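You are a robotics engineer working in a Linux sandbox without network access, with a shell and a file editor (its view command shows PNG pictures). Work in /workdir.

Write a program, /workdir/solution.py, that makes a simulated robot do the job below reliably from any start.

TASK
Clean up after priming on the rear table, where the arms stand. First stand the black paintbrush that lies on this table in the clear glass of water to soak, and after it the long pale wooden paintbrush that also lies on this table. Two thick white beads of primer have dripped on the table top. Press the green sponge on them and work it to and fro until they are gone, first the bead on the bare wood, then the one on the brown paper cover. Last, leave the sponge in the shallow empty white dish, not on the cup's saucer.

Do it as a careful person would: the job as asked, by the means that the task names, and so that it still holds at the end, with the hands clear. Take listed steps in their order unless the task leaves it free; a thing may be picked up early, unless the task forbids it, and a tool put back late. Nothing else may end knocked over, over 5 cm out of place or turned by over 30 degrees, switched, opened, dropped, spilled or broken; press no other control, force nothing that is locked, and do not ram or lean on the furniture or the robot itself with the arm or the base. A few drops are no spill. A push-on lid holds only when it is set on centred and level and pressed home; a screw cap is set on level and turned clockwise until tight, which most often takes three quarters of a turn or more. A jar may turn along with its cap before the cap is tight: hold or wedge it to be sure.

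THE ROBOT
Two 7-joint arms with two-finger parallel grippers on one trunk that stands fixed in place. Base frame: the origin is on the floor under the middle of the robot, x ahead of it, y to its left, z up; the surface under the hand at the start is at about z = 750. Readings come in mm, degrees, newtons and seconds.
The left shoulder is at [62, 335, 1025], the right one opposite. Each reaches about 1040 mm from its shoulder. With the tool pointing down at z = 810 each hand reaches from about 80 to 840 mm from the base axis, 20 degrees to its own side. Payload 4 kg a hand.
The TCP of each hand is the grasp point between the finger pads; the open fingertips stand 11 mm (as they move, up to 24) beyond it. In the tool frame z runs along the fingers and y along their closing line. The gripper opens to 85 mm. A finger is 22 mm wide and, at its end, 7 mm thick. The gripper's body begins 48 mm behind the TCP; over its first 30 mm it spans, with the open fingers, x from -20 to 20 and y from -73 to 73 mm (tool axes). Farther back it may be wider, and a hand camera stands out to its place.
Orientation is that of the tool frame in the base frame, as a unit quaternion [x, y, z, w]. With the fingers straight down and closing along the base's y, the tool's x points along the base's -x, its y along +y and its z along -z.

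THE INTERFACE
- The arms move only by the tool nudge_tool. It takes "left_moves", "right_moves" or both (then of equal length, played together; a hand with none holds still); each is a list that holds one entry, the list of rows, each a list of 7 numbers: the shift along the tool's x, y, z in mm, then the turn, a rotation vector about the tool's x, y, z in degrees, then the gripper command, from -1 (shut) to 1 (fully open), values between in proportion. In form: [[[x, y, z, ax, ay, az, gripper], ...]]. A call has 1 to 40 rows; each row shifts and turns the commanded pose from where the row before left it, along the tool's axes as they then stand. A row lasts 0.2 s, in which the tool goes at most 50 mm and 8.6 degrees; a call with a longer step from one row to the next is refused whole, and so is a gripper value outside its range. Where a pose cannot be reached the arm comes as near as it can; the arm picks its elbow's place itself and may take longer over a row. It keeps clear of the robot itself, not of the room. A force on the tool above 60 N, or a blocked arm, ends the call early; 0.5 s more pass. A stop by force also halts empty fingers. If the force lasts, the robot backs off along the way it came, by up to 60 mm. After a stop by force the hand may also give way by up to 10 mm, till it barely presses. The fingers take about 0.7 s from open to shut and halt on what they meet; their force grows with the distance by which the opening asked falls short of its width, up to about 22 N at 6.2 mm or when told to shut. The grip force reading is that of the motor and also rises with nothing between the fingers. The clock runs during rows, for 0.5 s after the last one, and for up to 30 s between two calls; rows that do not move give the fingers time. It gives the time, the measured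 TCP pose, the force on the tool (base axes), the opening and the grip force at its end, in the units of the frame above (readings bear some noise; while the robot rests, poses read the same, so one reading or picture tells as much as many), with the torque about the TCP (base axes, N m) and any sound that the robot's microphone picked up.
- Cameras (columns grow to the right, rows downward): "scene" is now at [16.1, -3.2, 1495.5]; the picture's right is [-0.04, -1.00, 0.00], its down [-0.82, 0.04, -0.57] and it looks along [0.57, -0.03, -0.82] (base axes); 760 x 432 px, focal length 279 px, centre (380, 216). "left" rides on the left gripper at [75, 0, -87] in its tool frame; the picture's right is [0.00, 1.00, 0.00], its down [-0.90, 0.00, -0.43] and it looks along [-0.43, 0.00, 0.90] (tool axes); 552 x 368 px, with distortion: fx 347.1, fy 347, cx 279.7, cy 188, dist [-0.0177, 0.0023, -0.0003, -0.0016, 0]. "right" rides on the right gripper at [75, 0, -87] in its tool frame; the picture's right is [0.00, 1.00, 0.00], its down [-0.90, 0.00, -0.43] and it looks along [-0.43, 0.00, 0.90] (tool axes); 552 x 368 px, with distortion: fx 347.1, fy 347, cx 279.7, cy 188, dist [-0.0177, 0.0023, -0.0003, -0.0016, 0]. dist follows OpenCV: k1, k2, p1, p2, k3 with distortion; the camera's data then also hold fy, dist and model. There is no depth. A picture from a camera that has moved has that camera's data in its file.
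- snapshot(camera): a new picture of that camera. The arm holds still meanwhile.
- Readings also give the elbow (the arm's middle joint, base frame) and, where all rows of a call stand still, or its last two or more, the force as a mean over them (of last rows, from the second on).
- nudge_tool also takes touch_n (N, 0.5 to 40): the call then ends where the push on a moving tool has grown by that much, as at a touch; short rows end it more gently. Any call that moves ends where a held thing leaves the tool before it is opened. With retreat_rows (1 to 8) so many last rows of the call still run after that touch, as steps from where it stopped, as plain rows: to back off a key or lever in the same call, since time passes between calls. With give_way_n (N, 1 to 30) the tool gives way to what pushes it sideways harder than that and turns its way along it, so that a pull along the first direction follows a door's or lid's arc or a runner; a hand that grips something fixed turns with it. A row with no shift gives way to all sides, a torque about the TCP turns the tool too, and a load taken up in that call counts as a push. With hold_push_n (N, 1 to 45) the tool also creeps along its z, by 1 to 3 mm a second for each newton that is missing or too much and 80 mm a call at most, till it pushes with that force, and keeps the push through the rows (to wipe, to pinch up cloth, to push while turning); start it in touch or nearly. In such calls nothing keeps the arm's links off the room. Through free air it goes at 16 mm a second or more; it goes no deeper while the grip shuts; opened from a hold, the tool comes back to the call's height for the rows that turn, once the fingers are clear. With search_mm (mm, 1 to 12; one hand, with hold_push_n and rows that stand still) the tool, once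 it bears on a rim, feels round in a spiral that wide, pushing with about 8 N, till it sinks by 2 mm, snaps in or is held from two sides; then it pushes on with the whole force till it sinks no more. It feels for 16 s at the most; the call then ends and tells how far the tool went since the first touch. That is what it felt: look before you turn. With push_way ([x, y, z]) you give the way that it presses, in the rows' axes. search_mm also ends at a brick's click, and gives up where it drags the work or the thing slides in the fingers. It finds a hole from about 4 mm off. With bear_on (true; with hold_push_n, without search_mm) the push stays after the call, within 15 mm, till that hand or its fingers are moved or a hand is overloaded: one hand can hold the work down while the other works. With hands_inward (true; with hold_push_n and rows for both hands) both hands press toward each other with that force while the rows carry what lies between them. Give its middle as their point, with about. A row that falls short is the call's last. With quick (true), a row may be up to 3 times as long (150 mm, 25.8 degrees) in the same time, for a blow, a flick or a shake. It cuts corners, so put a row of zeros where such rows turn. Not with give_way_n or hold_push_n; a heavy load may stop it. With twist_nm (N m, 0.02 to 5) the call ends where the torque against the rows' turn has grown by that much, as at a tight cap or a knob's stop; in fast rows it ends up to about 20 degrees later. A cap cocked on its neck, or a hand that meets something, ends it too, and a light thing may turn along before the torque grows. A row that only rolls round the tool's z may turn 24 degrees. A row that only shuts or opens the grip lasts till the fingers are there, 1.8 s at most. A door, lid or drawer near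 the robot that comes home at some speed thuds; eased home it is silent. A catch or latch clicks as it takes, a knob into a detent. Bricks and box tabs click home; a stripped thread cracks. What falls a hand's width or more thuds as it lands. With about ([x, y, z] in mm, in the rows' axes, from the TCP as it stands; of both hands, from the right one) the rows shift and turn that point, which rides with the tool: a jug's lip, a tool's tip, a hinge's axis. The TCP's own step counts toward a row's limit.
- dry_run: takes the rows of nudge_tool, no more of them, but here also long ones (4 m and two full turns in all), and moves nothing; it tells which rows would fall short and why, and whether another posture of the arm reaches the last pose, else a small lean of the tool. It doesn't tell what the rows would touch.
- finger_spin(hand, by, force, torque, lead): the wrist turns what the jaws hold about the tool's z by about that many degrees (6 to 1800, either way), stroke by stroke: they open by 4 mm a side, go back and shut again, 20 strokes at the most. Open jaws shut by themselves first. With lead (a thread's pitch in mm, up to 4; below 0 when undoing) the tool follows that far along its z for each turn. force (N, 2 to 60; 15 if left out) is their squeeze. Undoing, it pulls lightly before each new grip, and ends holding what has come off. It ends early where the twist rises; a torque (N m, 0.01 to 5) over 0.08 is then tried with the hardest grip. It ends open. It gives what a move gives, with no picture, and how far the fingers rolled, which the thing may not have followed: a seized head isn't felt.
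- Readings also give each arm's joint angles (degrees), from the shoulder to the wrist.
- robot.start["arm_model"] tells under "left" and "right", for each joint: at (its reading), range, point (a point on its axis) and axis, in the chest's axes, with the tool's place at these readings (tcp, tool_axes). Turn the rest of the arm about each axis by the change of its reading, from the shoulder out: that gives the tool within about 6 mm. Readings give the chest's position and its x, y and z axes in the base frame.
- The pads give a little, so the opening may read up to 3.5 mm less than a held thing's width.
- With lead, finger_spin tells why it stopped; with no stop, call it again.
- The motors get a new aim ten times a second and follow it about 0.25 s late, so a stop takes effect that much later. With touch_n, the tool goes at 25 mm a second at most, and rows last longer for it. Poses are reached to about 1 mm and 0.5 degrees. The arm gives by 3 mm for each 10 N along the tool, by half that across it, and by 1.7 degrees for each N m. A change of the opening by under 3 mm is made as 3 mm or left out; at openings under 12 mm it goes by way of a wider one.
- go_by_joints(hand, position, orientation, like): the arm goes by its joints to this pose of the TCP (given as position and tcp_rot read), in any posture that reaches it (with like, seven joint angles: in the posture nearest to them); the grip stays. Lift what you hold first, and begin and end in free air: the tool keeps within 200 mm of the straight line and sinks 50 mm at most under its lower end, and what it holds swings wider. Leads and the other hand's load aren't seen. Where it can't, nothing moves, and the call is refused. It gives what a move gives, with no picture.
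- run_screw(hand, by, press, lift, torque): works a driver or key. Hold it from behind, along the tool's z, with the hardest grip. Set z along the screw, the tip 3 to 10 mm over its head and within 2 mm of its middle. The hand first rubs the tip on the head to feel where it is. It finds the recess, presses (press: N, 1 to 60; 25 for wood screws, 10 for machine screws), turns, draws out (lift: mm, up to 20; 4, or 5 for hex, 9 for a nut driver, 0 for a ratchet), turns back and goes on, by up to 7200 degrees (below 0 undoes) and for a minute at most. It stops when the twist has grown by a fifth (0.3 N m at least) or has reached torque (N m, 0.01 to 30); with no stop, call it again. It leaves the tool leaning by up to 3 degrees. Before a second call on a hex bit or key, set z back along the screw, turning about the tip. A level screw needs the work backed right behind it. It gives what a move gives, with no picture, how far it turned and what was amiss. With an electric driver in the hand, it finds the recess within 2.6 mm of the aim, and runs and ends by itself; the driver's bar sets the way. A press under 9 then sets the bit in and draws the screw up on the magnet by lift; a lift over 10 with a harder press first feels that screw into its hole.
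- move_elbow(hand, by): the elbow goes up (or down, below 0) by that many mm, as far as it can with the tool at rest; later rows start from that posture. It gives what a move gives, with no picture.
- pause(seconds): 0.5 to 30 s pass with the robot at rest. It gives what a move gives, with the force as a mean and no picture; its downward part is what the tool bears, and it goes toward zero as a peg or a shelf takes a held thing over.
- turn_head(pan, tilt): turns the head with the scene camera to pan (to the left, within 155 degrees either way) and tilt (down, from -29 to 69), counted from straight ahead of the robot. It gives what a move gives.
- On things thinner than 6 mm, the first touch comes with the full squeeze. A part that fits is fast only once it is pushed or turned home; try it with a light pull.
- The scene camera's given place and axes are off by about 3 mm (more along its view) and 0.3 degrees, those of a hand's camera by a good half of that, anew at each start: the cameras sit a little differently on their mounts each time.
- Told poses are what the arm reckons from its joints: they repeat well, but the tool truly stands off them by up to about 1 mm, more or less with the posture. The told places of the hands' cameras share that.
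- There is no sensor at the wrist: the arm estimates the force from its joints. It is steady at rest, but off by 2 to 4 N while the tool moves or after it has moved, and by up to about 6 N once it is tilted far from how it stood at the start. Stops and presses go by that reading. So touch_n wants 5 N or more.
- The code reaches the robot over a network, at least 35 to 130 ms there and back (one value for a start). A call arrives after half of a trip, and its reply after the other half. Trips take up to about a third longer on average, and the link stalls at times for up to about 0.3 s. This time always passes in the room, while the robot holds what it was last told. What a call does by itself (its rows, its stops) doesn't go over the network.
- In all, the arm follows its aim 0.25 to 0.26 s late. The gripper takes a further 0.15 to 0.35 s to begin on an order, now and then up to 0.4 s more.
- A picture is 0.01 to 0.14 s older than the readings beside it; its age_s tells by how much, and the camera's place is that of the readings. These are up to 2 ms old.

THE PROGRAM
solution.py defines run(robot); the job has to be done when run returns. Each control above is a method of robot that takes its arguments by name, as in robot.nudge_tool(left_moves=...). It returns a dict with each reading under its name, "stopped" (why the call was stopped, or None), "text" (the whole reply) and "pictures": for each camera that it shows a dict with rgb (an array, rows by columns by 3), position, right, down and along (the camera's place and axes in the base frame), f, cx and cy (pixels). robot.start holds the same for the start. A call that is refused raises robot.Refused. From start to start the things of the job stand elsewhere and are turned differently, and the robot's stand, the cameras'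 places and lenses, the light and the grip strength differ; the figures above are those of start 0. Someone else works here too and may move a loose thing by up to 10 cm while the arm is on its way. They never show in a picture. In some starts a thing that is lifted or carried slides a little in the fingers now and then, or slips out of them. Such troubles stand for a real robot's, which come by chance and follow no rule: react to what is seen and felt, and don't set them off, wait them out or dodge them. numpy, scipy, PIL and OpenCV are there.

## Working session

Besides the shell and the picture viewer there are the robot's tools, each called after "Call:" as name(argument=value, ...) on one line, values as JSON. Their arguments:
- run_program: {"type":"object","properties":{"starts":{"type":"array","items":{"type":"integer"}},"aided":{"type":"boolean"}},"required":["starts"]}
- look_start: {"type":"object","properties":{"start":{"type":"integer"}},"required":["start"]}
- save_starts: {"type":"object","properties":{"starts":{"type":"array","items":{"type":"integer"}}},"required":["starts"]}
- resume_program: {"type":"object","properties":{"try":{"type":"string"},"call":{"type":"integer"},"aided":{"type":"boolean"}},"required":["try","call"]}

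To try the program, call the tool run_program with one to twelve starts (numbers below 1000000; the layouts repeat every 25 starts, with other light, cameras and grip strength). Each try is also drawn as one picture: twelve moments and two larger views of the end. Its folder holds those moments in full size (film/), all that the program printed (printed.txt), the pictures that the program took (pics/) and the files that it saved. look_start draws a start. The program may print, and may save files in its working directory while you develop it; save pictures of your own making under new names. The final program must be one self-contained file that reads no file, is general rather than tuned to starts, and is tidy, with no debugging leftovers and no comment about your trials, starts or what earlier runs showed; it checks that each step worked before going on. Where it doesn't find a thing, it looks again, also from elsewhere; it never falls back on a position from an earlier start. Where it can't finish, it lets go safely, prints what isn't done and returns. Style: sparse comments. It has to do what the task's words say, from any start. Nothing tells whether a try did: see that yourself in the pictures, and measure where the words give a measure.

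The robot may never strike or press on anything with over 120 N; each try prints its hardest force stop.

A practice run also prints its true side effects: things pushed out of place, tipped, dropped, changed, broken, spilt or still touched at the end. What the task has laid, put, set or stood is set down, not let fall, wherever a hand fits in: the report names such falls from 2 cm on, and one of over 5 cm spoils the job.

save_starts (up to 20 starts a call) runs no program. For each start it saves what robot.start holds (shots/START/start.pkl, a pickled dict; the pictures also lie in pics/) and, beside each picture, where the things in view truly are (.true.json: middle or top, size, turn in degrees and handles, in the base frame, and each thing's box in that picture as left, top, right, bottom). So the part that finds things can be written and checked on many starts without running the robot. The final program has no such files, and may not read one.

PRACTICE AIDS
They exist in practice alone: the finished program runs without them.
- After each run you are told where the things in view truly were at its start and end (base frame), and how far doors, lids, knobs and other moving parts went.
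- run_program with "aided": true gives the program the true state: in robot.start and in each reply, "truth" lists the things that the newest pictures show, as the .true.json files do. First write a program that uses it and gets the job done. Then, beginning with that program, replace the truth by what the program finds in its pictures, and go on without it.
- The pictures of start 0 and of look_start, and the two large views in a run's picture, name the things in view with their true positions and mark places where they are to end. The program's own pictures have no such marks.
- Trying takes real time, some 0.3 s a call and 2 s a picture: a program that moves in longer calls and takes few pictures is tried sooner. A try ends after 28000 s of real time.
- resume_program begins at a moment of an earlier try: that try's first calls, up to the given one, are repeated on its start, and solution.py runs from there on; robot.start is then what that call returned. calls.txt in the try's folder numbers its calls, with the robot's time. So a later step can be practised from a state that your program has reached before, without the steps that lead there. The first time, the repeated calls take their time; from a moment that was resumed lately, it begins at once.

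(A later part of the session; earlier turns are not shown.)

Call:
run_program(starts=[8,4,10,9,2], aided=true)

```text
start 8: the program ran to its end; ended at 478 s after 239 calls; force stops 0; side effects: none; picture: runs/007_start8/film.png
truly, at the start (base frame, mm): flat paintbrush middle [846.0, 78.0, 755.0], turned -98.0 degrees; brush water glass middle [477.0, 376.0, 796.0], turned -5.0 degrees; bristle paintbrush middle [696.0, -275.0, 756.0], turned -161.0 degrees; sponge middle [416.0, -147.0, 766.0]; drip dish middle [366.0, -341.0, 758.0], turned 85.0 degrees; glass pebble middle [368.0, 54.0, 753.0], turned -70.0 degrees; plastic wrapping film middle [558.0, 130.0, 754.0], its own corners [[720.0, 76.0, 758.0], [642.0, 280.0, 754.0], [404.0, 174.0, 762.0], [475.0, 21.0, 782.0]], 90% lying open; glass pebble middle [348.0, 31.0, 753.0], turned -150.0 degrees
truly, at the end (base frame, mm): flat paintbrush middle [479.0, 414.0, 853.0], turned -88.0 degrees; brush water glass middle [477.0, 376.0, 796.0], turned -5.0 degrees; bristle paintbrush middle [467.0, 426.0, 876.0], turned -89.0 degrees; sponge middle [369.0, -339.0, 779.0]; drip dish middle [366.0, -341.0, 758.0], turned 85.0 degrees
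truly, parts that move: easel prop leg turns from 0 (shut) to 43 (open) degrees: 42.7 at the start, 42.7 to 42.7 on the way, 42.7 at the end; glasses case lid turns from 0 (shut) to 95 (open) degrees: -0 at the start, -0 to -0 on the way, -0 at the end
]
   rub z 2.699999999999932 [-7.8, -3.9, 9.6]
#191 t=376 white_marks left 0 seen 0.97 sponge in tool [ 0.  -1.  28.5] w 40.0 g 5.4
Done: wipe the bead off the wood
#195 t=385 feel [rub] left 4.2 F [-1.9, -1.2, 7.6] 
   rub z 5.899999999999977 [-2.9, 5.3, 7.2]
   rub z 5.0 [-1.1, -6.5, 7.4]
#201 t=404 white_marks left 13 seen 0.98 sponge in tool [ 0.3 -1.2 28.9] w 40.0 g 5.3
#205 t=412 feel [rub] left 4.7 F [-1.1, -0.2, 10.3] 
   rub z 4.899999999999977 [-6.3, 5.2, 8.5]
   rub z 4.100000000000023 [1.4, -4.4, 9.2]
#211 t=431 white_marks left 0 seen 0.98 sponge in tool [ 0.7 -0.4 28.5] w 40.0 g 5.2
Done: wipe the bead off the paper
#214 t=435 confirm dish guess (0.66 [ 363.2 -337.3  765. ] -180/0) -> (0.80 [ 367.7 -339.3  765. ] -180/0) true [366.0, -341.0, 758.0] 85.0 [750.0, 766.0]
#217 t=439 strongest [put_away] (0.51 [ 367.1 -341.   765. ] -180/0) true [367.0, -339.0, 867.0] None 887.0 true [366.0, -341.0, 758.0] 85.0 [750.0, 766.0]
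#219 t=443 feel [put_away] left 0.7 F [-0.9, 0.5, 2.0] 
#224 t=449 strongest [put_away] (0.56 [ 369.2 -335.4  761. ] -94/0) true [369.0, -339.0, 779.0] None 797.0 true [366.0, -341.0, 758.0] 85.0 [750.0, 766.0]
#224 t=449 strongest [put_away] (0.56 [ 366.7 -343.5  765. ] -180/0) true [369.0, -339.0, 779.0] None 797.0 true [366.0, -341.0, 758.0] 85.0 [750.0, 766.0]
Done: leave the sponge in the dish
Trouble: the right arm found no way back: it found no way there; nothing moved
  #229 go_by_joints
#231 t=467 survey False roll [ 915.4 -254.4  975. ] shun [array([355.9, 234.4, 750. ]), array([ 728.2, -124.7,  750. ])]
#234 t=472 confirm glass guess (0.71 [477.9 375.4 841. ] -180/0) -> (0.75 [478.3 375.  841. ] -180/0) true [477.0, 376.0, 796.0] -5.0 [750.0, 842.0]
#234 t=472 fit_standing black brush mid [480.4 412.9 856.5] (0.95 [477.4 363.4 760. ] -94/63) true [479.0, 414.0, 853.0] -88.0 [760.0, 946.0]
#234 t=472 fit_standing pale brush mid [469.8 425.2 874.5] (0.47 [472.1 351.9 760. ] -88/57) true [467.0, 426.0, 876.0] -89.0 [759.0, 992.0]
#237 t=474 confirm glass guess (0.75 [478.3 375.  841. ] -180/0) -> (0.75 [478.5 375.2 841. ] -180/0) true [477.0, 376.0, 796.0] -5.0 [750.0, 842.0]
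#237 t=474 fit_standing black brush mid [480.7 413.3 858. ] (0.90 [476.8 366.8 760. ] -95/65) true [479.0, 414.0, 853.0] -88.0 [760.0, 946.0]
#237 t=474 fit_standing pale brush mid [473.4 425.2 881.6] (0.45 [474.1 364.3 760. ] -89/63) true [467.0, 426.0, 876.0] -89.0 [759.0, 992.0]
Done: check the brushes and clear the hands
time 477.6 calls 239

start 4: the program ran to its end; ended at 382 s after 208 calls; force stops 0; side effects: none; picture: runs/007_start4/film.png
truly, at the start (base frame, mm): flat paintbrush middle [852.0, 324.0, 755.0], turned -83.0 degrees; brush water glass middle [665.0, 290.0, 796.0], turned -150.0 degrees; bristle paintbrush middle [716.0, -307.0, 756.0], turned -178.0 degrees; sponge middle [684.0, -96.0, 766.0]; drip dish middle [455.0, -511.0, 758.0], turned 68.0 degrees; plastic wrapping film middle [608.0, 80.0, 754.0], its own corners [[770.0, 26.0, 758.0], [692.0, 229.0, 754.0], [454.0, 124.0, 762.0], [525.0, -29.0, 782.0]], 90% lying open
truly, at the end (base frame, mm): flat paintbrush middle [638.0, 312.0, 849.0], turned -104.0 degrees; brush water glass middle [630.0, 278.0, 796.0], turned -145.0 degrees; bristle paintbrush middle [654.0, 322.0, 878.0], turned -105.0 degrees; sponge middle [455.0, -509.0, 779.0]; drip dish middle [455.0, -511.0, 758.0], turned 68.0 degrees
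truly, parts that move: glasses case lid turns from 0 (shut) to 95 (open) degrees: -0 at the start, -0 to -0 on the way, -0 at the end
left 28 seen 0.97 sponge in tool [ 1.3 -0.2 28.9] w 38.8 g 5.0
#173 t=328 feel [rub] left 4.6 F [0.6, -0.5, 8.4] 
   rub z 4.2999999999999545 [-5.2, 2.6, 9.2]
   rub z 4.099999999999909 [6.1, -5.8, 7.2]
#179 t=347 white_marks left 0 seen 0.96 sponge in tool [ 1.6  0.6 28.6] w 38.8 g 6.1
#182 t=349 white_marks left 0 seen 0.61 sponge in tool [ 0.6  0.4 28.2] w 38.8 g 5.6
Done: wipe the bead off the paper
#185 t=354 confirm dish guess (0.57 [ 455.4 -509.5  765. ] -180/0) -> (0.77 [ 455.1 -511.1  765. ] -180/0) true [455.0, -511.0, 758.0] 68.0 [750.0, 766.0]
#188 t=357 strongest [put_away] (0.50 [ 452.8 -510.6  765. ] -180/0) true [454.0, -511.0, 867.0] None 886.0 true [455.0, -511.0, 758.0] 68.0 [750.0, 766.0]
#190 t=361 feel [put_away] left 0.8 F [-0.2, -1.4, 1.1] 
#195 t=367 strongest [put_away] (0.62 [ 452.9 -507.1  761. ] -55/0) true [455.0, -509.0, 779.0] None 796.0 true [455.0, -511.0, 758.0] 68.0 [750.0, 766.0]
#195 t=367 strongest [put_away] (0.54 [ 454.3 -514.3  765. ] -180/0) true [455.0, -509.0, 779.0] None 796.0 true [455.0, -511.0, 758.0] 68.0 [750.0, 766.0]
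Done: leave the sponge in the dish
#200 t=373 confirm glass guess (0.61 [631.3 278.9 841. ] -180/0) -> (0.64 [631.4 279.1 841. ] -180/0) true [630.0, 278.0, 796.0] -145.0 [750.0, 842.0]
#200 t=373 fit_standing black brush mid [638.8 311.9 846.4] (0.92 [622.4 248.4 760. ] -104/53) true [638.0, 312.0, 849.0] -104.0 [759.0, 939.0]
#200 t=373 fit_standing pale brush mid [659.5 319.2 871.9] (0.45 [639.9 244.4 760. ] -105/55) true [654.0, 322.0, 878.0] -105.0 [759.0, 996.0]
#203 t=375 confirm glass guess (0.64 [631.4 279.1 841. ] -180/0) -> (0.63 [631.1 279.1 841. ] -180/0) true [630.0, 278.0, 796.0] -145.0 [750.0, 842.0]
#203 t=375 fit_standing black brush mid [638.3 311.  845.1] (0.93 [620.  246.2 760. ] -106/52) true [638.0, 312.0, 849.0] -104.0 [759.0, 939.0]
#203 t=375 fit_standing pale brush mid [658.7 319.9 872.3] (0.42 [638.2 246.  760. ] -106/56) true [654.0, 322.0, 878.0] -105.0 [759.0, 996.0]
#206 t=378 confirm glass guess (0.63 [631.1 279.1 841. ] -180/0) -> (0.53 [631.1 277.3 841. ] -180/0) true [630.0, 278.0, 796.0] -145.0 [750.0, 842.0]
#206 t=378 fit_standing black brush mid [639.8 314.4 857.8] (0.99 [626.9 269.2 760. ] -106/64) true [638.0, 312.0, 849.0] -104.0 [759.0, 939.0]
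#206 t=378 fit_standing pale brush mid [651.6 322.6 883.3] (0.46 [630.3 269.3 760. ] -112/65) true [654.0, 322.0, 878.0] -105.0 [759.0, 996.0]
Done: check the brushes and clear the hands
time 382.5 calls 208

start 10: the program ran to its end; ended at 496 s after 258 calls; force stops 0; side effects: none; picture: runs/007_start10/film.png
truly, at the start (base frame, mm): flat paintbrush middle [730.0, 128.0, 755.0], turned -70.0 degrees; brush water glass middle [739.0, 421.0, 796.0], turned -3.0 degrees; bristle paintbrush middle [490.0, -199.0, 756.0], turned 172.0 degrees; sponge middle [396.0, -77.0, 766.0]; drip dish middle [498.0, -379.0, 758.0], turned 9.0 degrees; plastic wrapping film middle [508.0, 130.0, 754.0], its own corners [[670.0, 76.0, 758.0], [592.0, 279.0, 754.0], [354.0, 174.0, 762.0], [425.0, 21.0, 782.0]], 90% lying open
truly, at the end (base frame, mm): flat paintbrush middle [774.0, 421.0, 849.0], turned -179.0 degrees; brush water glass middle [739.0, 421.0, 796.0], turned -3.0 degrees; bristle paintbrush middle [693.0, 444.0, 877.0], turned -38.0 degrees; sponge middle [499.0, -381.0, 778.0]; drip dish middle [498.0, -379.0, 758.0], turned 9.0 degrees
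truly, parts that move: easel prop leg turns from 0 (shut) to 43 (open) degrees: 42.7 at the start, 42.7 to 42.7 on the way, 42.7 at the end; glasses case lid turns from 0 (shut) to 95 (open) degrees: -0 at the start, -0 to -0 on the way, -0 at the end
ge_hand] (0.65 [393.5 -77.8 750. ] 164/0) true [396.0, -77.0, 766.0] None 782.0 true [498.0, -379.0, 758.0] 9.0 [750.0, 766.0]
#206 t=402 feel [sponge_hand] left 1.3 F [-0.3, -0.5, 0.7] 
#213 t=413 feel [rub] left 5.2 F [0.2, 0.9, 5.9] 
   rub z 5.899999999999977 [-2.3, 4.5, 8.8]
   rub z 5.5 [1.6, -5.8, 5.8]
#219 t=432 white_marks left 3 seen 0.96 sponge in tool [ 1.5 -0.6 29.7] w 39.2 g 6.2
#222 t=434 white_marks left 40 seen 0.67 sponge in tool [ 1.4 -0.5 28.8] w 39.2 g 5.6
Done: wipe the bead off the wood
#226 t=442 feel [rub] left 4.8 F [0.3, -1.6, 5.7] 
   rub z 6.300000000000068 [-1.8, 1.0, 8.1]
   rub z 5.2000000000000455 [3.2, -4.1, 9.5]
#232 t=461 white_marks left 0 seen 0.96 sponge in tool [ 1.4 -0.6 29.3] w 38.9 g 5.1
#235 t=463 white_marks left 0 seen 0.63 sponge in tool [ 1.5 -0.6 29. ] w 38.9 g 5.3
Done: wipe the bead off the paper
#238 t=469 confirm dish guess (0.58 [ 498.1 -382.6  765. ] -180/0) -> (0.82 [ 498.7 -379.2  765. ] -180/0) true [498.0, -379.0, 758.0] 9.0 [750.0, 766.0]
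#241 t=471 strongest [put_away] (0.52 [ 497.8 -380.7  765. ] -180/0) true [499.0, -380.0, 866.0] None 885.0 true [498.0, -379.0, 758.0] 9.0 [750.0, 766.0]
#243 t=476 feel [put_away] left 2.0 F [0.0, -1.2, 1.1] 
#248 t=482 strongest [put_away] (0.66 [ 497.6 -380.2  761. ] -76/0) true [499.0, -381.0, 778.0] None 797.0 true [498.0, -379.0, 758.0] 9.0 [750.0, 766.0]
#248 t=482 strongest [put_away] (0.51 [ 498.9 -383.1  765. ] -180/0) true [499.0, -381.0, 778.0] None 797.0 true [498.0, -379.0, 758.0] 9.0 [750.0, 766.0]
Done: leave the sponge in the dish
#253 t=489 confirm glass guess (0.68 [735.9 419.5 841. ] -180/0) -> (0.75 [737.  418.2 841. ] -180/0) true [739.0, 421.0, 796.0] -3.0 [750.0, 842.0]
#253 t=489 fit_standing black brush mid [772.1 418.9 849. ] (0.95 [710.  419.3 760. ] 180/55) true [774.0, 421.0, 849.0] -179.0 [759.0, 939.0]
#253 t=489 fit_standing pale brush mid [692.2 441.3 875.5] (0.79 [747.4 395.3 760. ] -40/58) true [693.0, 444.0, 877.0] -38.0 [760.0, 993.0]
#256 t=492 confirm glass guess (0.75 [737.  418.2 841. ] -180/0) -> (0.73 [736.7 418.4 841. ] -180/0) true [739.0, 421.0, 796.0] -3.0 [750.0, 842.0]
#256 t=492 fit_standing black brush mid [771.5 418.7 848.2] (0.95 [708.3 416.8 760. ] -178/54) true [774.0, 421.0, 849.0] -179.0 [759.0, 939.0]
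#256 t=492 fit_standing pale brush mid [692.1 442.4 875.5] (0.75 [748.4 397.8 760. ] -38/58) true [693.0, 444.0, 877.0] -38.0 [760.0, 993.0]
Done: check the brushes and clear the hands
time 495.5 calls 258

start 9: the program ran to its end; ended at 393 s after 303 calls; force stops 0; side effects: none; picture: runs/007_start9/film.png
truly, at the start (base frame, mm): flat paintbrush middle [631.0, -157.0, 755.0], turned 5.0 degrees; brush water glass middle [675.0, 264.0, 796.0], turned -136.0 degrees; bristle paintbrush middle [608.0, -431.0, 756.0], turned 12.0 degrees; sponge middle [372.0, -309.0, 766.0]; drip dish middle [476.0, -593.0, 758.0], turned 73.0 degrees; plastic wrapping film middle [558.0, -20.0, 754.0], its own corners [[720.0, -74.0, 758.0], [642.0, 129.0, 754.0], [404.0, 24.0, 762.0], [475.0, -129.0, 782.0]], 90% lying open
truly, at the end (base frame, mm): flat paintbrush middle [652.0, 291.0, 849.0], turned -48.0 degrees; brush water glass middle [675.0, 264.0, 796.0], turned -136.0 degrees; bristle paintbrush middle [707.0, 224.0, 875.0], turned 139.0 degrees; sponge middle [372.0, -309.0, 766.0]; glass pebble middle [368.0, -96.0, 753.0], turned -70.0 degrees; glass pebble middle [389.0, -151.0, 753.0], turned 130.0 degrees; plastic wrapping film middle [558.0, -20.0, 754.0], its own corners [[720.0, -74.0, 758.0], [642.0, 129.0, 754.0], [404.0, 24.0, 762.0], [475.0, -129.0, 782.0]], 90% lying open
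truly, parts that move: glasses case lid turns from 0 (shut) to 95 (open) degrees: -0 at the start, -0 to -0 on the way, -0 at the end; easel prop leg turns from 0 (shut) to 43 (open) degrees: 42.7 at the start, 42.7 to 42.7 on the way, 42.7 at the end
, 750. ]), array([ 731. , -277.2,  750. ])]
#123 t=214 confirm pale brush guess (0.37 [790.4 412.4 755.5] -113/0) -> None true [707.0, 224.0, 875.0] 139.0 [760.0, 991.0]
#126 t=219 confirm pale brush guess (0.32 [796.2 281.9 755.5] -177/0) -> None true [707.0, 224.0, 875.0] 139.0 [760.0, 991.0]
#158 t=264 survey True roll [ 918.2 -409.4  975. ] shun [array([359.8,  82.3, 750. ]), array([ 731. , -277.2,  750. ])]
#164 t=277 confirm pale brush guess (0.40 [ 210.3 -245.   755.5] 89/0) -> None true [707.0, 224.0, 875.0] 139.0 [760.0, 991.0]
#175 t=293 confirm pale brush guess (0.38 [840.  392.7 755.5] -24/0) -> None true [707.0, 224.0, 875.0] 139.0 [760.0, 991.0]
#178 t=297 confirm pale brush guess (0.38 [752.2 320.8 755.5] 67/0) -> None true [707.0, 224.0, 875.0] 139.0 [760.0, 991.0]
#210 t=342 survey True roll [ 918.2 -409.5  975. ] shun [array([359.8,  82.3, 750. ]), array([ 731. , -277.2,  750. ])]
#219 t=359 confirm pale brush guess (0.50 [287.8 232.1 755.5] 89/0) -> None true [707.0, 224.0, 875.0] 139.0 [760.0, 991.0]
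#222 t=361 confirm pale brush guess (0.50 [299.5  97.4 755.5] -90/0) -> None true [707.0, 224.0, 875.0] 139.0 [760.0, 991.0]
#227 t=372 confirm pale brush guess (0.49 [ 208.6 -239.7  755.5] 89/0) -> None true [707.0, 224.0, 875.0] 139.0 [760.0, 991.0]
Trouble: the pale brush was not found
Trouble while letting go: a move was refused: 1.0023529411764707 is not a number from -1 to 1
Trouble while letting go: a move was refused: 1.0023529411764707 is not a number from -1 to 1
Trouble: a move was refused: 1.0023529411764707 is not a number from -1 to 1
Trouble while letting go: a move was refused: 1.0023529411764707 is not a number from -1 to 1
Trouble while letting go: a move was refused: 1.0023529411764707 is not a number from -1 to 1
Trouble: a move was refused: 1.0023529411764707 is not a number from -1 to 1
Trouble while letting go: a move was refused: 1.0023529411764707 is not a number from -1 to 1
Trouble while letting go: a move was refused: 1.0023529411764707 is not a number from -1 to 1
Trouble: a move was refused: 1.0023529411764707 is not a number from -1 to 1
Trouble while letting go: a move was refused: 1.0023529411764707 is not a number from -1 to 1
Trouble while letting go: a move was refused: 1.0023529411764707 is not a number from -1 to 1
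Not done: stand the pale brush in the glass; wipe the bead off the wood; wipe the bead off the paper; leave the sponge in the dish; check the brushes and clear the hands
time 392.9 calls 303

start 2: the program ran to its end; ended at 934 s after 436 calls; force stops 0; side effects: none; picture: runs/007_start2/film.png
truly, at the start (base frame, mm): flat paintbrush middle [759.0, 418.0, 755.0], turned 87.0 degrees; brush water glass middle [399.0, 466.0, 796.0], turned -176.0 degrees; bristle paintbrush middle [676.0, -260.0, 756.0], turned -175.0 degrees; sponge middle [523.0, -174.0, 766.0]; drip dish middle [466.0, -384.0, 758.0], turned -27.0 degrees; plastic wrapping film middle [558.0, 180.0, 754.0], its own corners [[720.0, 126.0, 758.0], [642.0, 330.0, 754.0], [404.0, 224.0, 762.0], [475.0, 71.0, 782.0]], 90% lying open; glass pebble middle [326.0, 35.0, 753.0], turned -110.0 degrees
truly, at the end (base frame, mm): flat paintbrush middle [386.0, 499.0, 849.0], turned -64.0 degrees; brush water glass middle [399.0, 466.0, 796.0], turned -176.0 degrees; bristle paintbrush middle [369.0, 508.0, 876.0], turned -67.0 degrees; sponge middle [470.0, -387.0, 778.0]; drip dish middle [466.0, -384.0, 758.0], turned -27.0 degrees
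truly, parts that move: glasses case lid turns from 0 (shut) to 95 (open) degrees: -0 at the start, -0 to -0 on the way, -0 at the end
_marks left 0 seen 0.64 sponge in tool [-1.9  0.8 29.4] w 39.1 g 5.2
Done: wipe the bead off the paper
#391 t=857 confirm dish guess (0.58 [ 475.7 -384.3  765. ] -180/0) -> (0.79 [ 465.2 -383.6  765. ] -180/0) true [466.0, -384.0, 758.0] -27.0 [750.0, 766.0]
Trouble: the sponge cannot be brought to the dish
#396 t=870 feel [lay_down] left 3.8 F [-0.1, -0.8, 3.1] 
#402 t=881 survey False roll [ 942.8 -213.6  975. ] shun [array([371.7, 284.1, 750. ]), array([747.6, -79. , 750. ])]
#405 t=887 confirm sponge guess (0.61 [ 493.7 -101.2  750. ] -120/0) -> (0.81 [ 480.9 -104.2  750. ] -116/0) true [481.0, -102.0, 766.0] None 782.0
#408 t=892 strongest [sponge_hand] (0.76 [ 485.  -104.1  750. ] -118/0) true [481.0, -102.0, 766.0] None 782.0 true [466.0, -384.0, 758.0] -27.0 [750.0, 766.0]
#410 t=896 feel [sponge_hand] left 0.4 F [0.3, 0.5, 2.3] 
#416 t=904 confirm dish guess (0.79 [ 465.2 -383.6  765. ] -180/0) -> (0.78 [ 470.7 -387.8  765. ] -180/0) true [466.0, -384.0, 758.0] -27.0 [750.0, 766.0]
#419 t=910 strongest [put_away] (0.45 [ 470.4 -383.3  765. ] -180/0) true [470.0, -387.0, 864.0] None 884.0 true [466.0, -384.0, 758.0] -27.0 [750.0, 766.0]
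#421 t=914 feel [put_away] left 1.7 F [0.0, -0.2, 2.8] 
#426 t=920 strongest [put_away] (0.67 [ 474.3 -385.3  761. ] 172/0) true [470.0, -387.0, 778.0] None 799.0 true [466.0, -384.0, 758.0] -27.0 [750.0, 766.0]
#426 t=920 strongest [put_away] (0.56 [ 466.6 -381.9  765. ] -180/0) true [470.0, -387.0, 778.0] None 799.0 true [466.0, -384.0, 758.0] -27.0 [750.0, 766.0]
Done: leave the sponge in the dish
#431 t=929 confirm glass guess (0.73 [400.1 464.8 841. ] -180/0) -> (0.77 [400.1 464.4 841. ] -180/0) true [399.0, 466.0, 796.0] -176.0 [750.0, 842.0]
#431 t=929 fit_standing black brush mid [386.1 499.3 854.7] (0.86 [403.  449.2 760. ] -71/61) true [386.0, 499.0, 849.0] -64.0 [759.0, 940.0]
#431 t=929 fit_standing pale brush mid [372.3 506.1 868.7] (0.49 [409.3 433.3 760. ] -63/53) true [369.0, 508.0, 876.0] -67.0 [759.0, 992.0]
#434 t=931 confirm glass guess (0.77 [400.1 464.4 841. ] -180/0) -> (0.72 [400.4 465.3 841. ] -180/0) true [399.0, 466.0, 796.0] -176.0 [750.0, 842.0]
#434 t=931 fit_standing black brush mid [386.5 500.8 858.8] (0.88 [397.4 457.2 760. ] -76/66) true [386.0, 499.0, 849.0] -64.0 [759.0, 940.0]
#434 t=931 fit_standing pale brush mid [370.3 504.1 876.7] (0.49 [391.1 437.4 760. ] -73/59) true [369.0, 508.0, 876.0] -67.0 [759.0, 992.0]
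Done: check the brushes and clear the hands
time 933.8 calls 436
```

```bash
cd /workdir; for s in 8 4 10; do echo == $s; grep -v "rub z\|confirm glass\|strongest \[put\|yellow\|sponge_hand\|dish\|\[rub\]\|survey" runs/007_start$s/printed.txt | cut -c1-235 | awk '/Done: leave/{exit} {print}' | sed 's/sponge in tool.*//' ; done
```

```text
== 8
#12 t=26 confirm black brush guess (0.84 [840.   84.7 755.5] -97/0) -> (0.79 [846.9  77.6 755.5] -98/0) true [846.0, 78.0, 755.0] -98.0 [748.0, 762.0]
#12 t=26 pick left 10 {'for_glass': True} none
#14 t=32 pick right 10 {'for_glass': True} none
#14 t=32 pick left 10 {} none
#20 t=43 feel [pick] left 4.7 F [-0.8, -0.4, 3.3] touch
#21 t=45 pick left 25 {} z [ 33.9  -5.3 -93.9] y 34 fit 0.63 tip [-125.5    0.2   24. ] w 10.0 true [846.0, 78.0, 755.0] -98.0 [748.0, 762.0]
  #22 MOVED flat paintbrush [846.0, 78.0, 755.0] -> [779.0, 98.0, 755.0] -98.0 -97.0 bring_nearer:black soak:black
  #22 stopped [bring_nearer:black soak:black]: stopped in row 11 (left hand): the held thing left the tool; the commanded pose is now the measured one
Trouble: it slipped out of the fingers
  #24 MOVED flat paintbrush [779.0, 98.0, 755.0] -> [785.0, 97.0, 755.0] -97.0 -97.0 let_go recover
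#32 t=62 fit_standing black brush mid [477.2 341.1 850.1] (0.05 [458.5 398.6 760. ] 108/56) true [785.0, 97.0, 755.0] -97.0 [748.0, 762.0]
#35 t=65 fit_standing black brush mid [478.6 414.3 856.8] (0.12 [478.  365.3 760. ] -91/63) true [785.0, 97.0, 755.0] -97.0 [748.0, 762.0]
#38 t=69 confirm black brush guess (0.84 [779.2 101.8 755.5] -95/0) -> (0.81 [786.2  95.4 755.5] -97/0) true [785.0, 97.0, 755.0] -97.0 [748.0, 762.0]
#44 t=81 feel [pick] left 3.9 F [-2.1, 0.7, 6.1] 
#45 t=83 pick left 10 {'for_glass': True} z [  6.9 -22.1 -97.3] y 9 fit 0.75 tip [-139.5   -0.9   52. ] w 9.6 true [786.0, 96.0, 756.0] -95.0 [746.0, 766.0]
#51 t=95 strongest [watch] (0.65 [475.  377.2 841. ] -180/0) true [477.0, 376.0, 796.0] -5.0 [750.0, 842.0]
#51 t=95 fit_held 0.67 dtip [-0.5 -0.2 -3.5] mid [479.  442.6 964.8] (0.67 [478.6 385.5 872.6] -90/58) nominal [479.6 442.7 968.4] side 0.65 w [9.6] true [480.0, 441.0, 964.0] -90.0 [867.0, 1062.0]
#52 t=102 feel [stand] left 6.9 F [-2.1, 0.1, 3.1] touch
#53 t=102 strongest [stand] (0.68 [474.9 377.  841. ] -180/0) true [477.0, 376.0, 796.0] -5.0 [750.0, 842.0]
#62 t=117 fit_standing black brush mid [478.2 413.3 856.7] (0.88 [478.5 364.  760. ] -90/63) true [476.0, 414.0, 853.0] -89.0 [760.0, 946.0]
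Done: stand the black brush in the glass
#67 t=125 confirm pale brush guess (0.66 [ 698.3 -270.2  755.5] -161/0) -> (0.87 [ 693.5 -273.4  755.5] -161/0) true [696.0, -275.0, 756.0] -161.0 [748.0, 764.0]
#73 t=138 feel [pick] left 4.4 F [-0.3, 0.3, 1.2] touch
#74 t=140 pick right 10 {'for_glass': True} z [  -0.     0.2 -100. ] y -0 fit 0.83 tip [-157.5   -1.    19.2] w 12.8 true [696.0, -274.0, 756.0] -161.0 [748.0, 764.0]
  #77 stopped [stand:pale soak:pale]: stopped in row 8 (right hand): the held thing left the tool; the commanded pose is now the measured one
Trouble: it slipped out of the fingers
#87 t=160 fit_standing black brush mid [478. 413. 853.] (0.87 [475.4 357.1 760. ] -93/59) true [476.0, 414.0, 853.0] -89.0 [760.0, 946.0]
#87 t=160 fit_standing pale brush mid [482.5 426.3 870.2] (0.31 [466.  348.3 760. ] -102/54) true [637.0, -108.0, 756.0] -162.0 [748.0, 764.0]
#90 t=163 fit_standing black brush mid [478.4 410.5 847.3] (0.93 [479.4 346.  760. ] -89/54) true [476.0, 414.0, 853.0] -89.0 [760.0, 946.0]
#90 t=163 fit_standing pale brush mid [435.4 392.9 886.3] (0.29 [473.1 359.6 760. ] -41/68) true [637.0, -108.0, 756.0] -162.0 [748.0, 764.0]
#95 t=172 confirm pale brush guess (0.74 [ 637.9 -102.9  755.5] -162/0) -> (0.90 [ 635.2 -106.5  755.5] -162/0) true [637.0, -108.0, 756.0] -162.0 [748.0, 764.0]
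#101 t=185 feel [pick] left 4.5 F [-1.4, 1.1, 2.1] touch
#102 t=187 pick right 10 {'for_glass': True} z [  -0.8   -0.3 -100. ] y 0 fit 0.80 tip [-157.6   -0.    20.7] w 12.8 true [637.0, -108.0, 756.0] -162.0 [748.0, 764.0]
#108 t=198 strongest [watch] (0.80 [477.  377.3 841. ] -180/0) true [477.0, 376.0, 796.0] -5.0 [750.0, 842.0]
#108 t=198 fit_held 0.30 dtip [-0.3 -0.2  1.7] mid [463.3 440.9 998.9] (0.30 [463.  382.6 876. ] -90/65) nominal [463.1 439.6 997.9] side 0.68 w [12.8] true [463.0, 440.0, 999.0] -90.0 [873.0, 1125.0]
#111 t=203 strongest [watch] (0.75 [475.4 374.8 841. ] -180/0) true [477.0, 376.0, 796.0] -5.0 [750.0, 842.0]
#111 t=203 fit_held 0.56 dtip [ 22.2  81.2 -20.6] mid [466.1 446.6 987.3] (0.56 [485.4 464.2 853.8] 42/79) nominal [463.2 439.6 998. ] side 0.81 w [12.8] true [463.0, 440.0, 999.0] -90.0 [873.0, 1126.0]
#116 t=216 strongest [watch] (0.79 [478.7 375.8 841. ] -180/0) true [477.0, 376.0, 796.0] -5.0 [750.0, 842.0]
#116 t=216 fit_held 0.42 dtip [-46.1 -19.1  69.5] mid [ 528.   309.1 1023.5] (0.42 [423.2 339.2 942.3] 164/37) nominal [508.6 318.3 996.7] side 0.76 w [12.8] true [508.0, 314.0, 1011.0] 164.0 [922.0, 1099.0]
#121 t=224 strongest [watch] (0.74 [478.  377.2 841. ] -180/0) true [477.0, 376.0, 796.0] -5.0 [750.0, 842.0]
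#121 t=224 fit_held 0.43 dtip [-0.2 -0.4  0.9] mid [462.2 439.1 999. ] (0.43 [461.2 381.7 875.7] -91/65) nominal [462.3 439.3 998.3] side 0.44 w [12.8] true [462.0, 427.0, 977.0] -91.0 [850.0, 1103.0]
#122 t=230 feel [stand] left 21.8 F [-2.3, -0.8, 4.2] touch
#123 t=230 strongest [stand] (0.60 [477.8 377.8 841. ] -180/0) true [477.0, 376.0, 796.0] -5.0 [750.0, 842.0]
#132 t=247 fit_standing black brush mid [480.1 413.5 858.9] (0.91 [475.5 369.1 760. ] -96/66) true [479.0, 414.0, 853.0] -88.0 [760.0, 946.0]
#132 t=247 fit_standing pale brush mid [468.7 425.3 874.5] (0.48 [469.1 351.9 760. ] -90/57) true [467.0, 426.0, 876.0] -89.0 [759.0, 992.0]
Done: stand the pale brush in the glass
#139 t=257 confirm bead of primer guess (0.96 [355.9 234.5 750. ] -73/0) -> (0.98 [360.6 231.2 750. ] -74/0) 
#147 t=272 confirm bead of primer guess (0.78 [ 730.3 -124.7  750. ] -73/0) -> (0.74 [ 731. -128.  750.] -70/0) 
#150 t=275 confirm sponge guess (0.70 [ 414.3 -143.6  750. ] -50/0) -> (0.59 [ 417.2 -144.4  750. ] -46/0) true [416.0, -147.0, 766.0] None 782.0
#168 t=320 white_marks left 360 seen 0.97 
#178 t=348 white_marks left 45 seen 0.96 
#181 t=350 white_marks left 58 seen 0.71 
#191 t=376 white_marks left 0 seen 0.97 
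Done: wipe the bead off the wood
#201 t=404 white_marks left 13 seen 0.98 
#211 t=431 white_marks left 0 seen 0.98 
Done: wipe the bead off the paper
#219 t=443 feel [put_away] left 0.7 F [-0.9, 0.5, 2.0] 
Trouble: the right arm found no way back: it found no way there; nothing moved
  #229 go_by_joints
#234 t=472 fit_standing black brush mid [480.4 412.9 856.5] (0.95 [477.4 363.4 760. ] -94/63) true [479.0, 414.0, 853.0] -88.0 [760.0, 946.0]
#234 t=472 fit_standing pale brush mid [469.8 425.2 874.5] (0.47 [472.1 351.9 760. ] -88/57) true [467.0, 426.0, 876.0] -89.0 [759.0, 992.0]
#237 t=474 fit_standing black brush mid [480.7 413.3 858. ] (0.90 [476.8 366.8 760. ] -95/65) true [479.0, 414.0, 853.0] -88.0 [760.0, 946.0]
#237 t=474 fit_standing pale brush mid [473.4 425.2 881.6] (0.45 [474.1 364.3 760. ] -89/63) true [467.0, 426.0, 876.0] -89.0 [759.0, 992.0]
Done: check the brushes and clear the hands
time 477.6 calls 239
== 4
#12 t=22 confirm black brush guess (0.81 [852.6 324.  755.5] -81/0) -> (0.82 [853.2 324.  755.5] -83/0) true [852.0, 324.0, 755.0] -83.0 [748.0, 762.0]
#12 t=22 pick left 10 {'for_glass': True} none
#14 t=27 pick right 10 {'for_glass': True} none
#14 t=27 pick left 10 {} none
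#20 t=39 feel [pick] left 4.1 F [0.0, -2.1, 3.3] touch
#21 t=41 pick left 25 {} z [ 25.6   3.4 -96.6] y 26 fit 0.61 tip [-125.7   -0.3   22.2] w 10.4 true [852.0, 324.0, 755.0] -83.0 [748.0, 763.0]
  #22 MOVED flat paintbrush [852.0, 324.0, 755.0] -> [756.0, 298.0, 755.0] -83.0 -83.0 bring_nearer:black soak:black
  #22 MOVED brush water glass [665.0, 290.0, 796.0] -> [636.0, 281.0, 796.0] -150.0 -147.0 bring_nearer:black soak:black
#34 t=61 confirm black brush guess (0.82 [853.2 324.  755.5] -83/0) -> (0.82 [756.  298.2 755.5] -83/0) true [755.0, 298.0, 755.0] -83.0 [748.0, 762.0]
#40 t=71 feel [pick] left 3.8 F [2.6, -1.7, 0.9] touch
Trouble: the fingers missed the black brush
#51 t=89 fit_standing black brush mid [608.2 252.  850.4] (0.08 [657.  287.1 760. ] 36/56) true [756.0, 298.0, 755.0] -83.0 [748.0, 762.0]
#54 t=91 fit_standing black brush mid [662.3 264.6 849.5] (0.08 [623.4 312.  760. ] 129/56) true [756.0, 298.0, 755.0] -83.0 [748.0, 762.0]
#57 t=94 confirm black brush guess (0.82 [756.  298.2 755.5] -83/0) -> (0.81 [757.4 298.4 755.5] -83/0) true [756.0, 298.0, 755.0] -83.0 [748.0, 762.0]
#63 t=104 feel [pick] left 3.9 F [2.1, 0.0, 2.7] touch
#64 t=106 pick left 10 {'for_glass': True} z [  -0.6   -0.  -100. ] y -1 fit 0.80 tip [-143.5   -0.2   18.9] w 10.8 true [756.0, 298.0, 755.0] -83.0 [748.0, 762.0]
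#70 t=120 strongest [watch] (0.81 [629.5 280.6 841. ] -180/0) true [629.0, 278.0, 796.0] -146.0 [750.0, 842.0]
#70 t=120 fit_held 0.79 dtip [-0.1 -0.4 -1.3] mid [646.7 344.5 963.7] (0.79 [632.1 287.6 872.5] -104/57) nominal [646.4 343.5 965.9] side 0.62 w [10.8] true [647.0, 343.0, 966.0] -105.0 [871.0, 1060.0]
#71 t=126 feel [stand] left 1.2 F [2.3, -1.1, 0.8] 
#72 t=126 strongest [stand] (0.73 [630.2 281.3 841. ] -180/0) true [629.0, 278.0, 796.0] -146.0 [750.0, 842.0]
#81 t=144 fit_standing black brush mid [639.1 310.9 845.1] (0.95 [619.  246.6 760. ] -107/52) true [639.0, 312.0, 849.0] -106.0 [759.0, 939.0]
Done: stand the black brush in the glass
#89 t=156 confirm pale brush guess (0.65 [ 721.7 -307.1  755.5] -178/0) -> (0.80 [ 714.5 -308.2  755.5] -178/0) true [716.0, -307.0, 756.0] -178.0 [748.0, 764.0]
#95 t=168 feel [pick] left 5.0 F [0.4, -0.5, 1.3] touch
#96 t=170 pick right 10 {'for_glass': True} z [   0.6    0.4 -100. ] y -0 fit 0.86 tip [-180.5   -0.5   18.7] w 12.0 true [716.0, -307.0, 756.0] -178.0 [748.0, 764.0]
#102 t=182 strongest [watch] (0.65 [630.4 278.9 841. ] -180/0) true [629.0, 278.0, 796.0] -146.0 [750.0, 842.0]
#102 t=182 fit_held 0.59 dtip [0.4 1.4 4.7] mid [ 664.3  339.7 1000.9] (0.59 [648.1 283.2 878.3] -106/64) nominal [663.5 337.1 996.8] side 0.82 w [12.0] true [663.0, 337.0, 997.0] -105.0 [872.0, 1122.0]
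#103 t=188 feel [stand] left 2.2 F [-1.1, -2.4, -1.0] 
#104 t=188 strongest [stand] (0.61 [630.7 279.  841. ] -180/0) true [629.0, 278.0, 796.0] -146.0 [750.0, 842.0]
#113 t=205 fit_standing black brush mid [638.6 312.5 847.6] (0.92 [623.1 250.5 760. ] -104/54) true [638.0, 312.0, 849.0] -104.0 [759.0, 939.0]
#113 t=205 fit_standing pale brush mid [658.4 320.  875.6] (0.46 [642.  250.2 760. ] -103/58) true [654.0, 322.0, 878.0] -105.0 [759.0, 996.0]
Done: stand the pale brush in the glass
#120 t=216 confirm bead of primer guess (0.94 [412.3 180.7 750. ] -74/0) -> (0.97 [410.4 180.9 750. ] -75/0) 
#125 t=225 confirm bead of primer guess (0.90 [ 783. -179.  750.] -71/0) -> (0.97 [ 778.4 -180.8  750. ] -75/0) 
#128 t=228 confirm sponge guess (0.35 [682.6 -94.4 750. ] -100/0) -> (0.66 [682.2 -95.5 750. ] -104/0) true [684.0, -96.0, 766.0] None 782.0
#146 t=264 white_marks left 286 seen 0.96 
#149 t=266 white_marks left 282 seen 0.63 
#159 t=293 white_marks left 0 seen 0.97 
Done: wipe the bead off the wood
#169 t=321 white_marks left 28 seen 0.97 
#179 t=347 white_marks left 0 seen 0.96 
#182 t=349 white_marks left 0 seen 0.61 
Done: wipe the bead off the paper
#190 t=361 feel [put_away] left 0.8 F [-0.2, -1.4, 1.1] 
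#200 t=373 fit_standing black brush mid [638.8 311.9 846.4] (0.92 [622.4 248.4 760. ] -104/53) true [638.0, 312.0, 849.0] -104.0 [759.0, 939.0]
#200 t=373 fit_standing pale brush mid [659.5 319.2 871.9] (0.45 [639.9 244.4 760. ] -105/55) true [654.0, 322.0, 878.0] -105.0 [759.0, 996.0]
#203 t=375 fit_standing black brush mid [638.3 311.  845.1] (0.93 [620.  246.2 760. ] -106/52) true [638.0, 312.0, 849.0] -104.0 [759.0, 939.0]
#203 t=375 fit_standing pale brush mid [658.7 319.9 872.3] (0.42 [638.2 246.  760. ] -106/56) true [654.0, 322.0, 878.0] -105.0 [759.0, 996.0]
#206 t=378 fit_standing black brush mid [639.8 314.4 857.8] (0.99 [626.9 269.2 760. ] -106/64) true [638.0, 312.0, 849.0] -104.0 [759.0, 939.0]
#206 t=378 fit_standing pale brush mid [651.6 322.6 883.3] (0.46 [630.3 269.3 760. ] -112/65) true [654.0, 322.0, 878.0] -105.0 [759.0, 996.0]
Done: check the brushes and clear the hands
time 382.5 calls 208
== 10
#14 t=30 confirm black brush guess (0.79 [732.8 125.9 755.5] -68/0) -> (0.82 [728.8 124.3 755.5] -70/0) true [730.0, 128.0, 755.0] -70.0 [748.0, 762.0]
#20 t=42 feel [pick] left 4.0 F [-2.2, 0.0, 1.3] touch
#21 t=44 pick left 10 {'for_glass': True} z [  -0.1   -0.2 -100. ] y -0 fit 0.77 tip [-143.6    0.5   19.1] w 11.2 true [729.0, 128.0, 755.0] -70.0 [748.0, 762.0]
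Trouble: the glass and the black brush over it could not be made out
#28 t=62 feel [lay_down] left 1.3 F [-0.7, -0.3, 0.8] 
#37 t=79 fit_standing black brush mid [769.8 400.4 858.8] (0.14 [737.7 431.7 760. ] 136/66) true [686.0, 129.0, 755.0] -71.0 [748.0, 762.0]
#40 t=82 fit_standing black brush mid [723.9 454.5 856. ] (0.16 [720.9 404.1 760. ] -93/62) true [686.0, 129.0, 755.0] -71.0 [748.0, 762.0]
#43 t=85 confirm black brush guess (0.81 [688.8 126.5 755.5] -70/0) -> (0.79 [683.7 127.6 755.5] -71/0) true [686.0, 129.0, 755.0] -71.0 [748.0, 762.0]
#49 t=97 feel [pick] left 4.0 F [-2.1, -0.3, 3.2] touch
#50 t=99 pick left 10 {'for_glass': True} z [  -0.6    0.2 -100. ] y -1 fit 0.75 tip [-143.2   -0.1   18.6] w 11.2 true [685.0, 129.0, 755.0] -71.0 [748.0, 762.0]
Trouble: the glass and the black brush over it could not be made out
#57 t=119 feel [lay_down] left 0.9 F [-0.9, -0.7, 1.7] 
#66 t=134 fit_standing black brush mid [769.6 400.8 858.5] (0.14 [737.4 432.9 760. ] 135/65) true [685.0, 249.0, 755.0] -71.0 [748.0, 762.0]
#69 t=137 fit_standing black brush mid [724.4 454.8 856. ] (0.17 [722.  404.2 760. ] -93/62) true [685.0, 249.0, 755.0] -71.0 [748.0, 762.0]
#72 t=140 confirm black brush guess (0.80 [687.5 248.7 755.5] -70/0) -> (0.81 [683.  247.1 755.5] -71/0) true [685.0, 249.0, 755.0] -71.0 [748.0, 762.0]
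#78 t=152 feel [pick] left 4.2 F [-1.8, -0.7, 1.8] touch
#79 t=153 pick left 10 {'for_glass': True} z [  -0.1   -0.4 -100. ] y -0 fit 0.75 tip [-143.2    0.6   19.6] w 11.2 true [684.0, 249.0, 755.0] -71.0 [748.0, 762.0]
Trouble: the glass and the black brush over it could not be made out
#86 t=173 feel [lay_down] left 1.2 F [-0.7, -0.2, 1.0] 
#95 t=189 fit_standing black brush mid [770.  400.8 858.5] (0.14 [737.6 432.9 760. ] 135/65) true [644.0, 247.0, 755.0] -72.0 [748.0, 762.0]
#98 t=192 fit_standing black brush mid [724.8 454.9 860.6] (0.17 [721.8 414.2 760. ] -94/68) true [644.0, 247.0, 755.0] -72.0 [748.0, 762.0]
#101 t=194 confirm black brush guess (0.79 [646.  246.3 755.5] -71/0) -> (0.79 [641.7 245.1 755.5] -72/0) true [644.0, 247.0, 755.0] -72.0 [748.0, 762.0]
#107 t=207 feel [pick] left 4.2 F [-1.1, -0.1, 2.5] touch
#108 t=208 pick left 10 {'for_glass': True} z [  -0.1   -0.2 -100. ] y -0 fit 0.76 tip [-143.2    0.5   19.2] w 11.2 true [643.0, 247.0, 755.0] -72.0 [748.0, 762.0]
Trouble: the glass and the black brush over it could not be made out
#115 t=232 feel [lay_down] left 2.2 F [-1.2, -0.7, 1.6] 
#124 t=247 fit_standing black brush mid [770.5 403.2 854.6] (0.12 [735.5 443.2 760. ] 131/61) true [688.0, 279.0, 755.0] 108.0 [748.0, 762.0]
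#127 t=250 fit_standing black brush mid [725.1 454.7 855.2] (0.19 [723.2 402.7 760. ] -92/61) true [688.0, 279.0, 755.0] 108.0 [748.0, 762.0]
#130 t=253 confirm black brush guess (0.77 [690.6 277.4 755.5] 107/0) -> (0.79 [685.4 277.9 755.5] 108/0) true [688.0, 279.0, 755.0] 108.0 [748.0, 762.0]
#136 t=265 feel [pick] left 4.0 F [-3.1, -0.5, 5.3] 
#137 t=267 pick left 10 {'for_glass': True} z [   0.   -0. -100.] y 0 fit 0.60 tip [-143.5   -0.2   18.8] w 11.2 true [689.0, 279.0, 755.0] 109.0 [748.0, 763.0]
#143 t=282 strongest [watch] (0.45 [739.1 421.2 841. ] -180/0) true [739.0, 421.0, 796.0] -3.0 [750.0, 842.0]
#143 t=282 fit_held 0.65 dtip [ 1.6 -0.   2.8] mid [804.7 418.  969.2] (0.65 [747.  418.2 877.3] 180/58) nominal [802.6 418.  966.7] side 0.92 w [11.2] true [803.0, 418.0, 968.0] -180.0 [873.0, 1062.0]
#144 t=289 feel [stand] left 1.2 F [-1.6, 0.1, 2.4] 
#145 t=289 strongest [stand] (0.22 [739.  420.6 841. ] -180/0) true [739.0, 421.0, 796.0] -3.0 [750.0, 842.0]
#154 t=306 fit_standing black brush mid [772.2 418.  848.5] (0.96 [709.5 417.2 760. ] -179/55) true [774.0, 421.0, 849.0] -179.0 [759.0, 939.0]
Done: stand the black brush in the glass
#162 t=320 confirm pale brush guess (0.71 [ 493.5 -202.4  755.5] 172/0) -> (0.80 [ 491.1 -199.4  755.5] 172/0) true [490.0, -199.0, 756.0] 172.0 [748.0, 764.0]
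#168 t=333 feel [pick] left 3.7 F [-2.4, 2.1, -1.2] touch
#169 t=335 pick right 10 {'for_glass': True} z [  -0.1   -0.8 -100. ] y 1 fit 0.88 tip [-158.4   -0.2   18.4] w 12.8 true [490.0, -199.0, 756.0] 172.0 [748.0, 764.0]
#175 t=347 strongest [watch] (0.78 [738.8 418.  841. ] -180/0) true [739.0, 421.0, 796.0] -3.0 [750.0, 842.0]
#175 t=347 fit_held 0.53 dtip [ 3.6  3.7 -6. ] mid [679.5 435.1 992.6] (0.53 [729.5 410.5 868.5] -26/66) nominal [677.  435.1 998.2] side 0.20 w [12.8] true [678.0, 435.0, 1000.0] -31.0 [873.0, 1127.0]
#176 t=354 feel [stand] left 1.1 F [0.7, -1.7, 3.2] 
#177 t=354 strongest [stand] (0.66 [738.5 417.8 841. ] -180/0) true [739.0, 421.0, 796.0] -3.0 [750.0, 842.0]
#186 t=371 fit_standing black brush mid [770.4 420.1 847.9] (0.95 [706.8 420.5 760. ] 180/54) true [774.0, 421.0, 849.0] -179.0 [759.0, 939.0]
#186 t=371 fit_standing pale brush mid [691.8 442.2 879.7] (0.79 [739.1 398.3 760. ] -43/62) true [693.0, 444.0, 877.0] -38.0 [760.0, 993.0]
Done: stand the pale brush in the glass
#193 t=381 confirm bead of primer guess (0.92 [311.  228.2 750. ] -75/0) -> (0.97 [307.6 227.6 750. ] -75/0) 
#198 t=391 confirm bead of primer guess (0.88 [ 684.4 -132.6  750. ] -73/0) -> (0.95 [ 679.4 -130.   750. ] -76/0) 
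#201 t=394 confirm sponge guess (0.71 [396.5 -79.8 750. ] 162/0) -> (0.65 [394.1 -76.2 750. ] 165/0) true [396.0, -77.0, 766.0] None 782.0
#219 t=432 white_marks left 3 seen 0.96 
#222 t=434 white_marks left 40 seen 0.67 
Done: wipe the bead off the wood
#232 t=461 white_marks left 0 seen 0.96 
#235 t=463 white_marks left 0 seen 0.63 
Done: wipe the bead off the paper
#243 t=476 feel [put_away] left 2.0 F [0.0, -1.2, 1.1] 
#253 t=489 fit_standing black brush mid [772.1 418.9 849. ] (0.95 [710.  419.3 760. ] 180/55) true [774.0, 421.0, 849.0] -179.0 [759.0, 939.0]
#253 t=489 fit_standing pale brush mid [692.2 441.3 875.5] (0.79 [747.4 395.3 760. ] -40/58) true [693.0, 444.0, 877.0] -38.0 [760.0, 993.0]
#256 t=492 fit_standing black brush mid [771.5 418.7 848.2] (0.95 [708.3 416.8 760. ] -178/54) true [774.0, 421.0, 849.0] -179.0 [759.0, 939.0]
#256 t=492 fit_standing pale brush mid [692.1 442.4 875.5] (0.75 [748.4 397.8 760. ] -38/58) true [693.0, 444.0, 877.0] -38.0 [760.0, 993.0]
Done: check the brushes and clear the hands
time 495.5 calls 258
```

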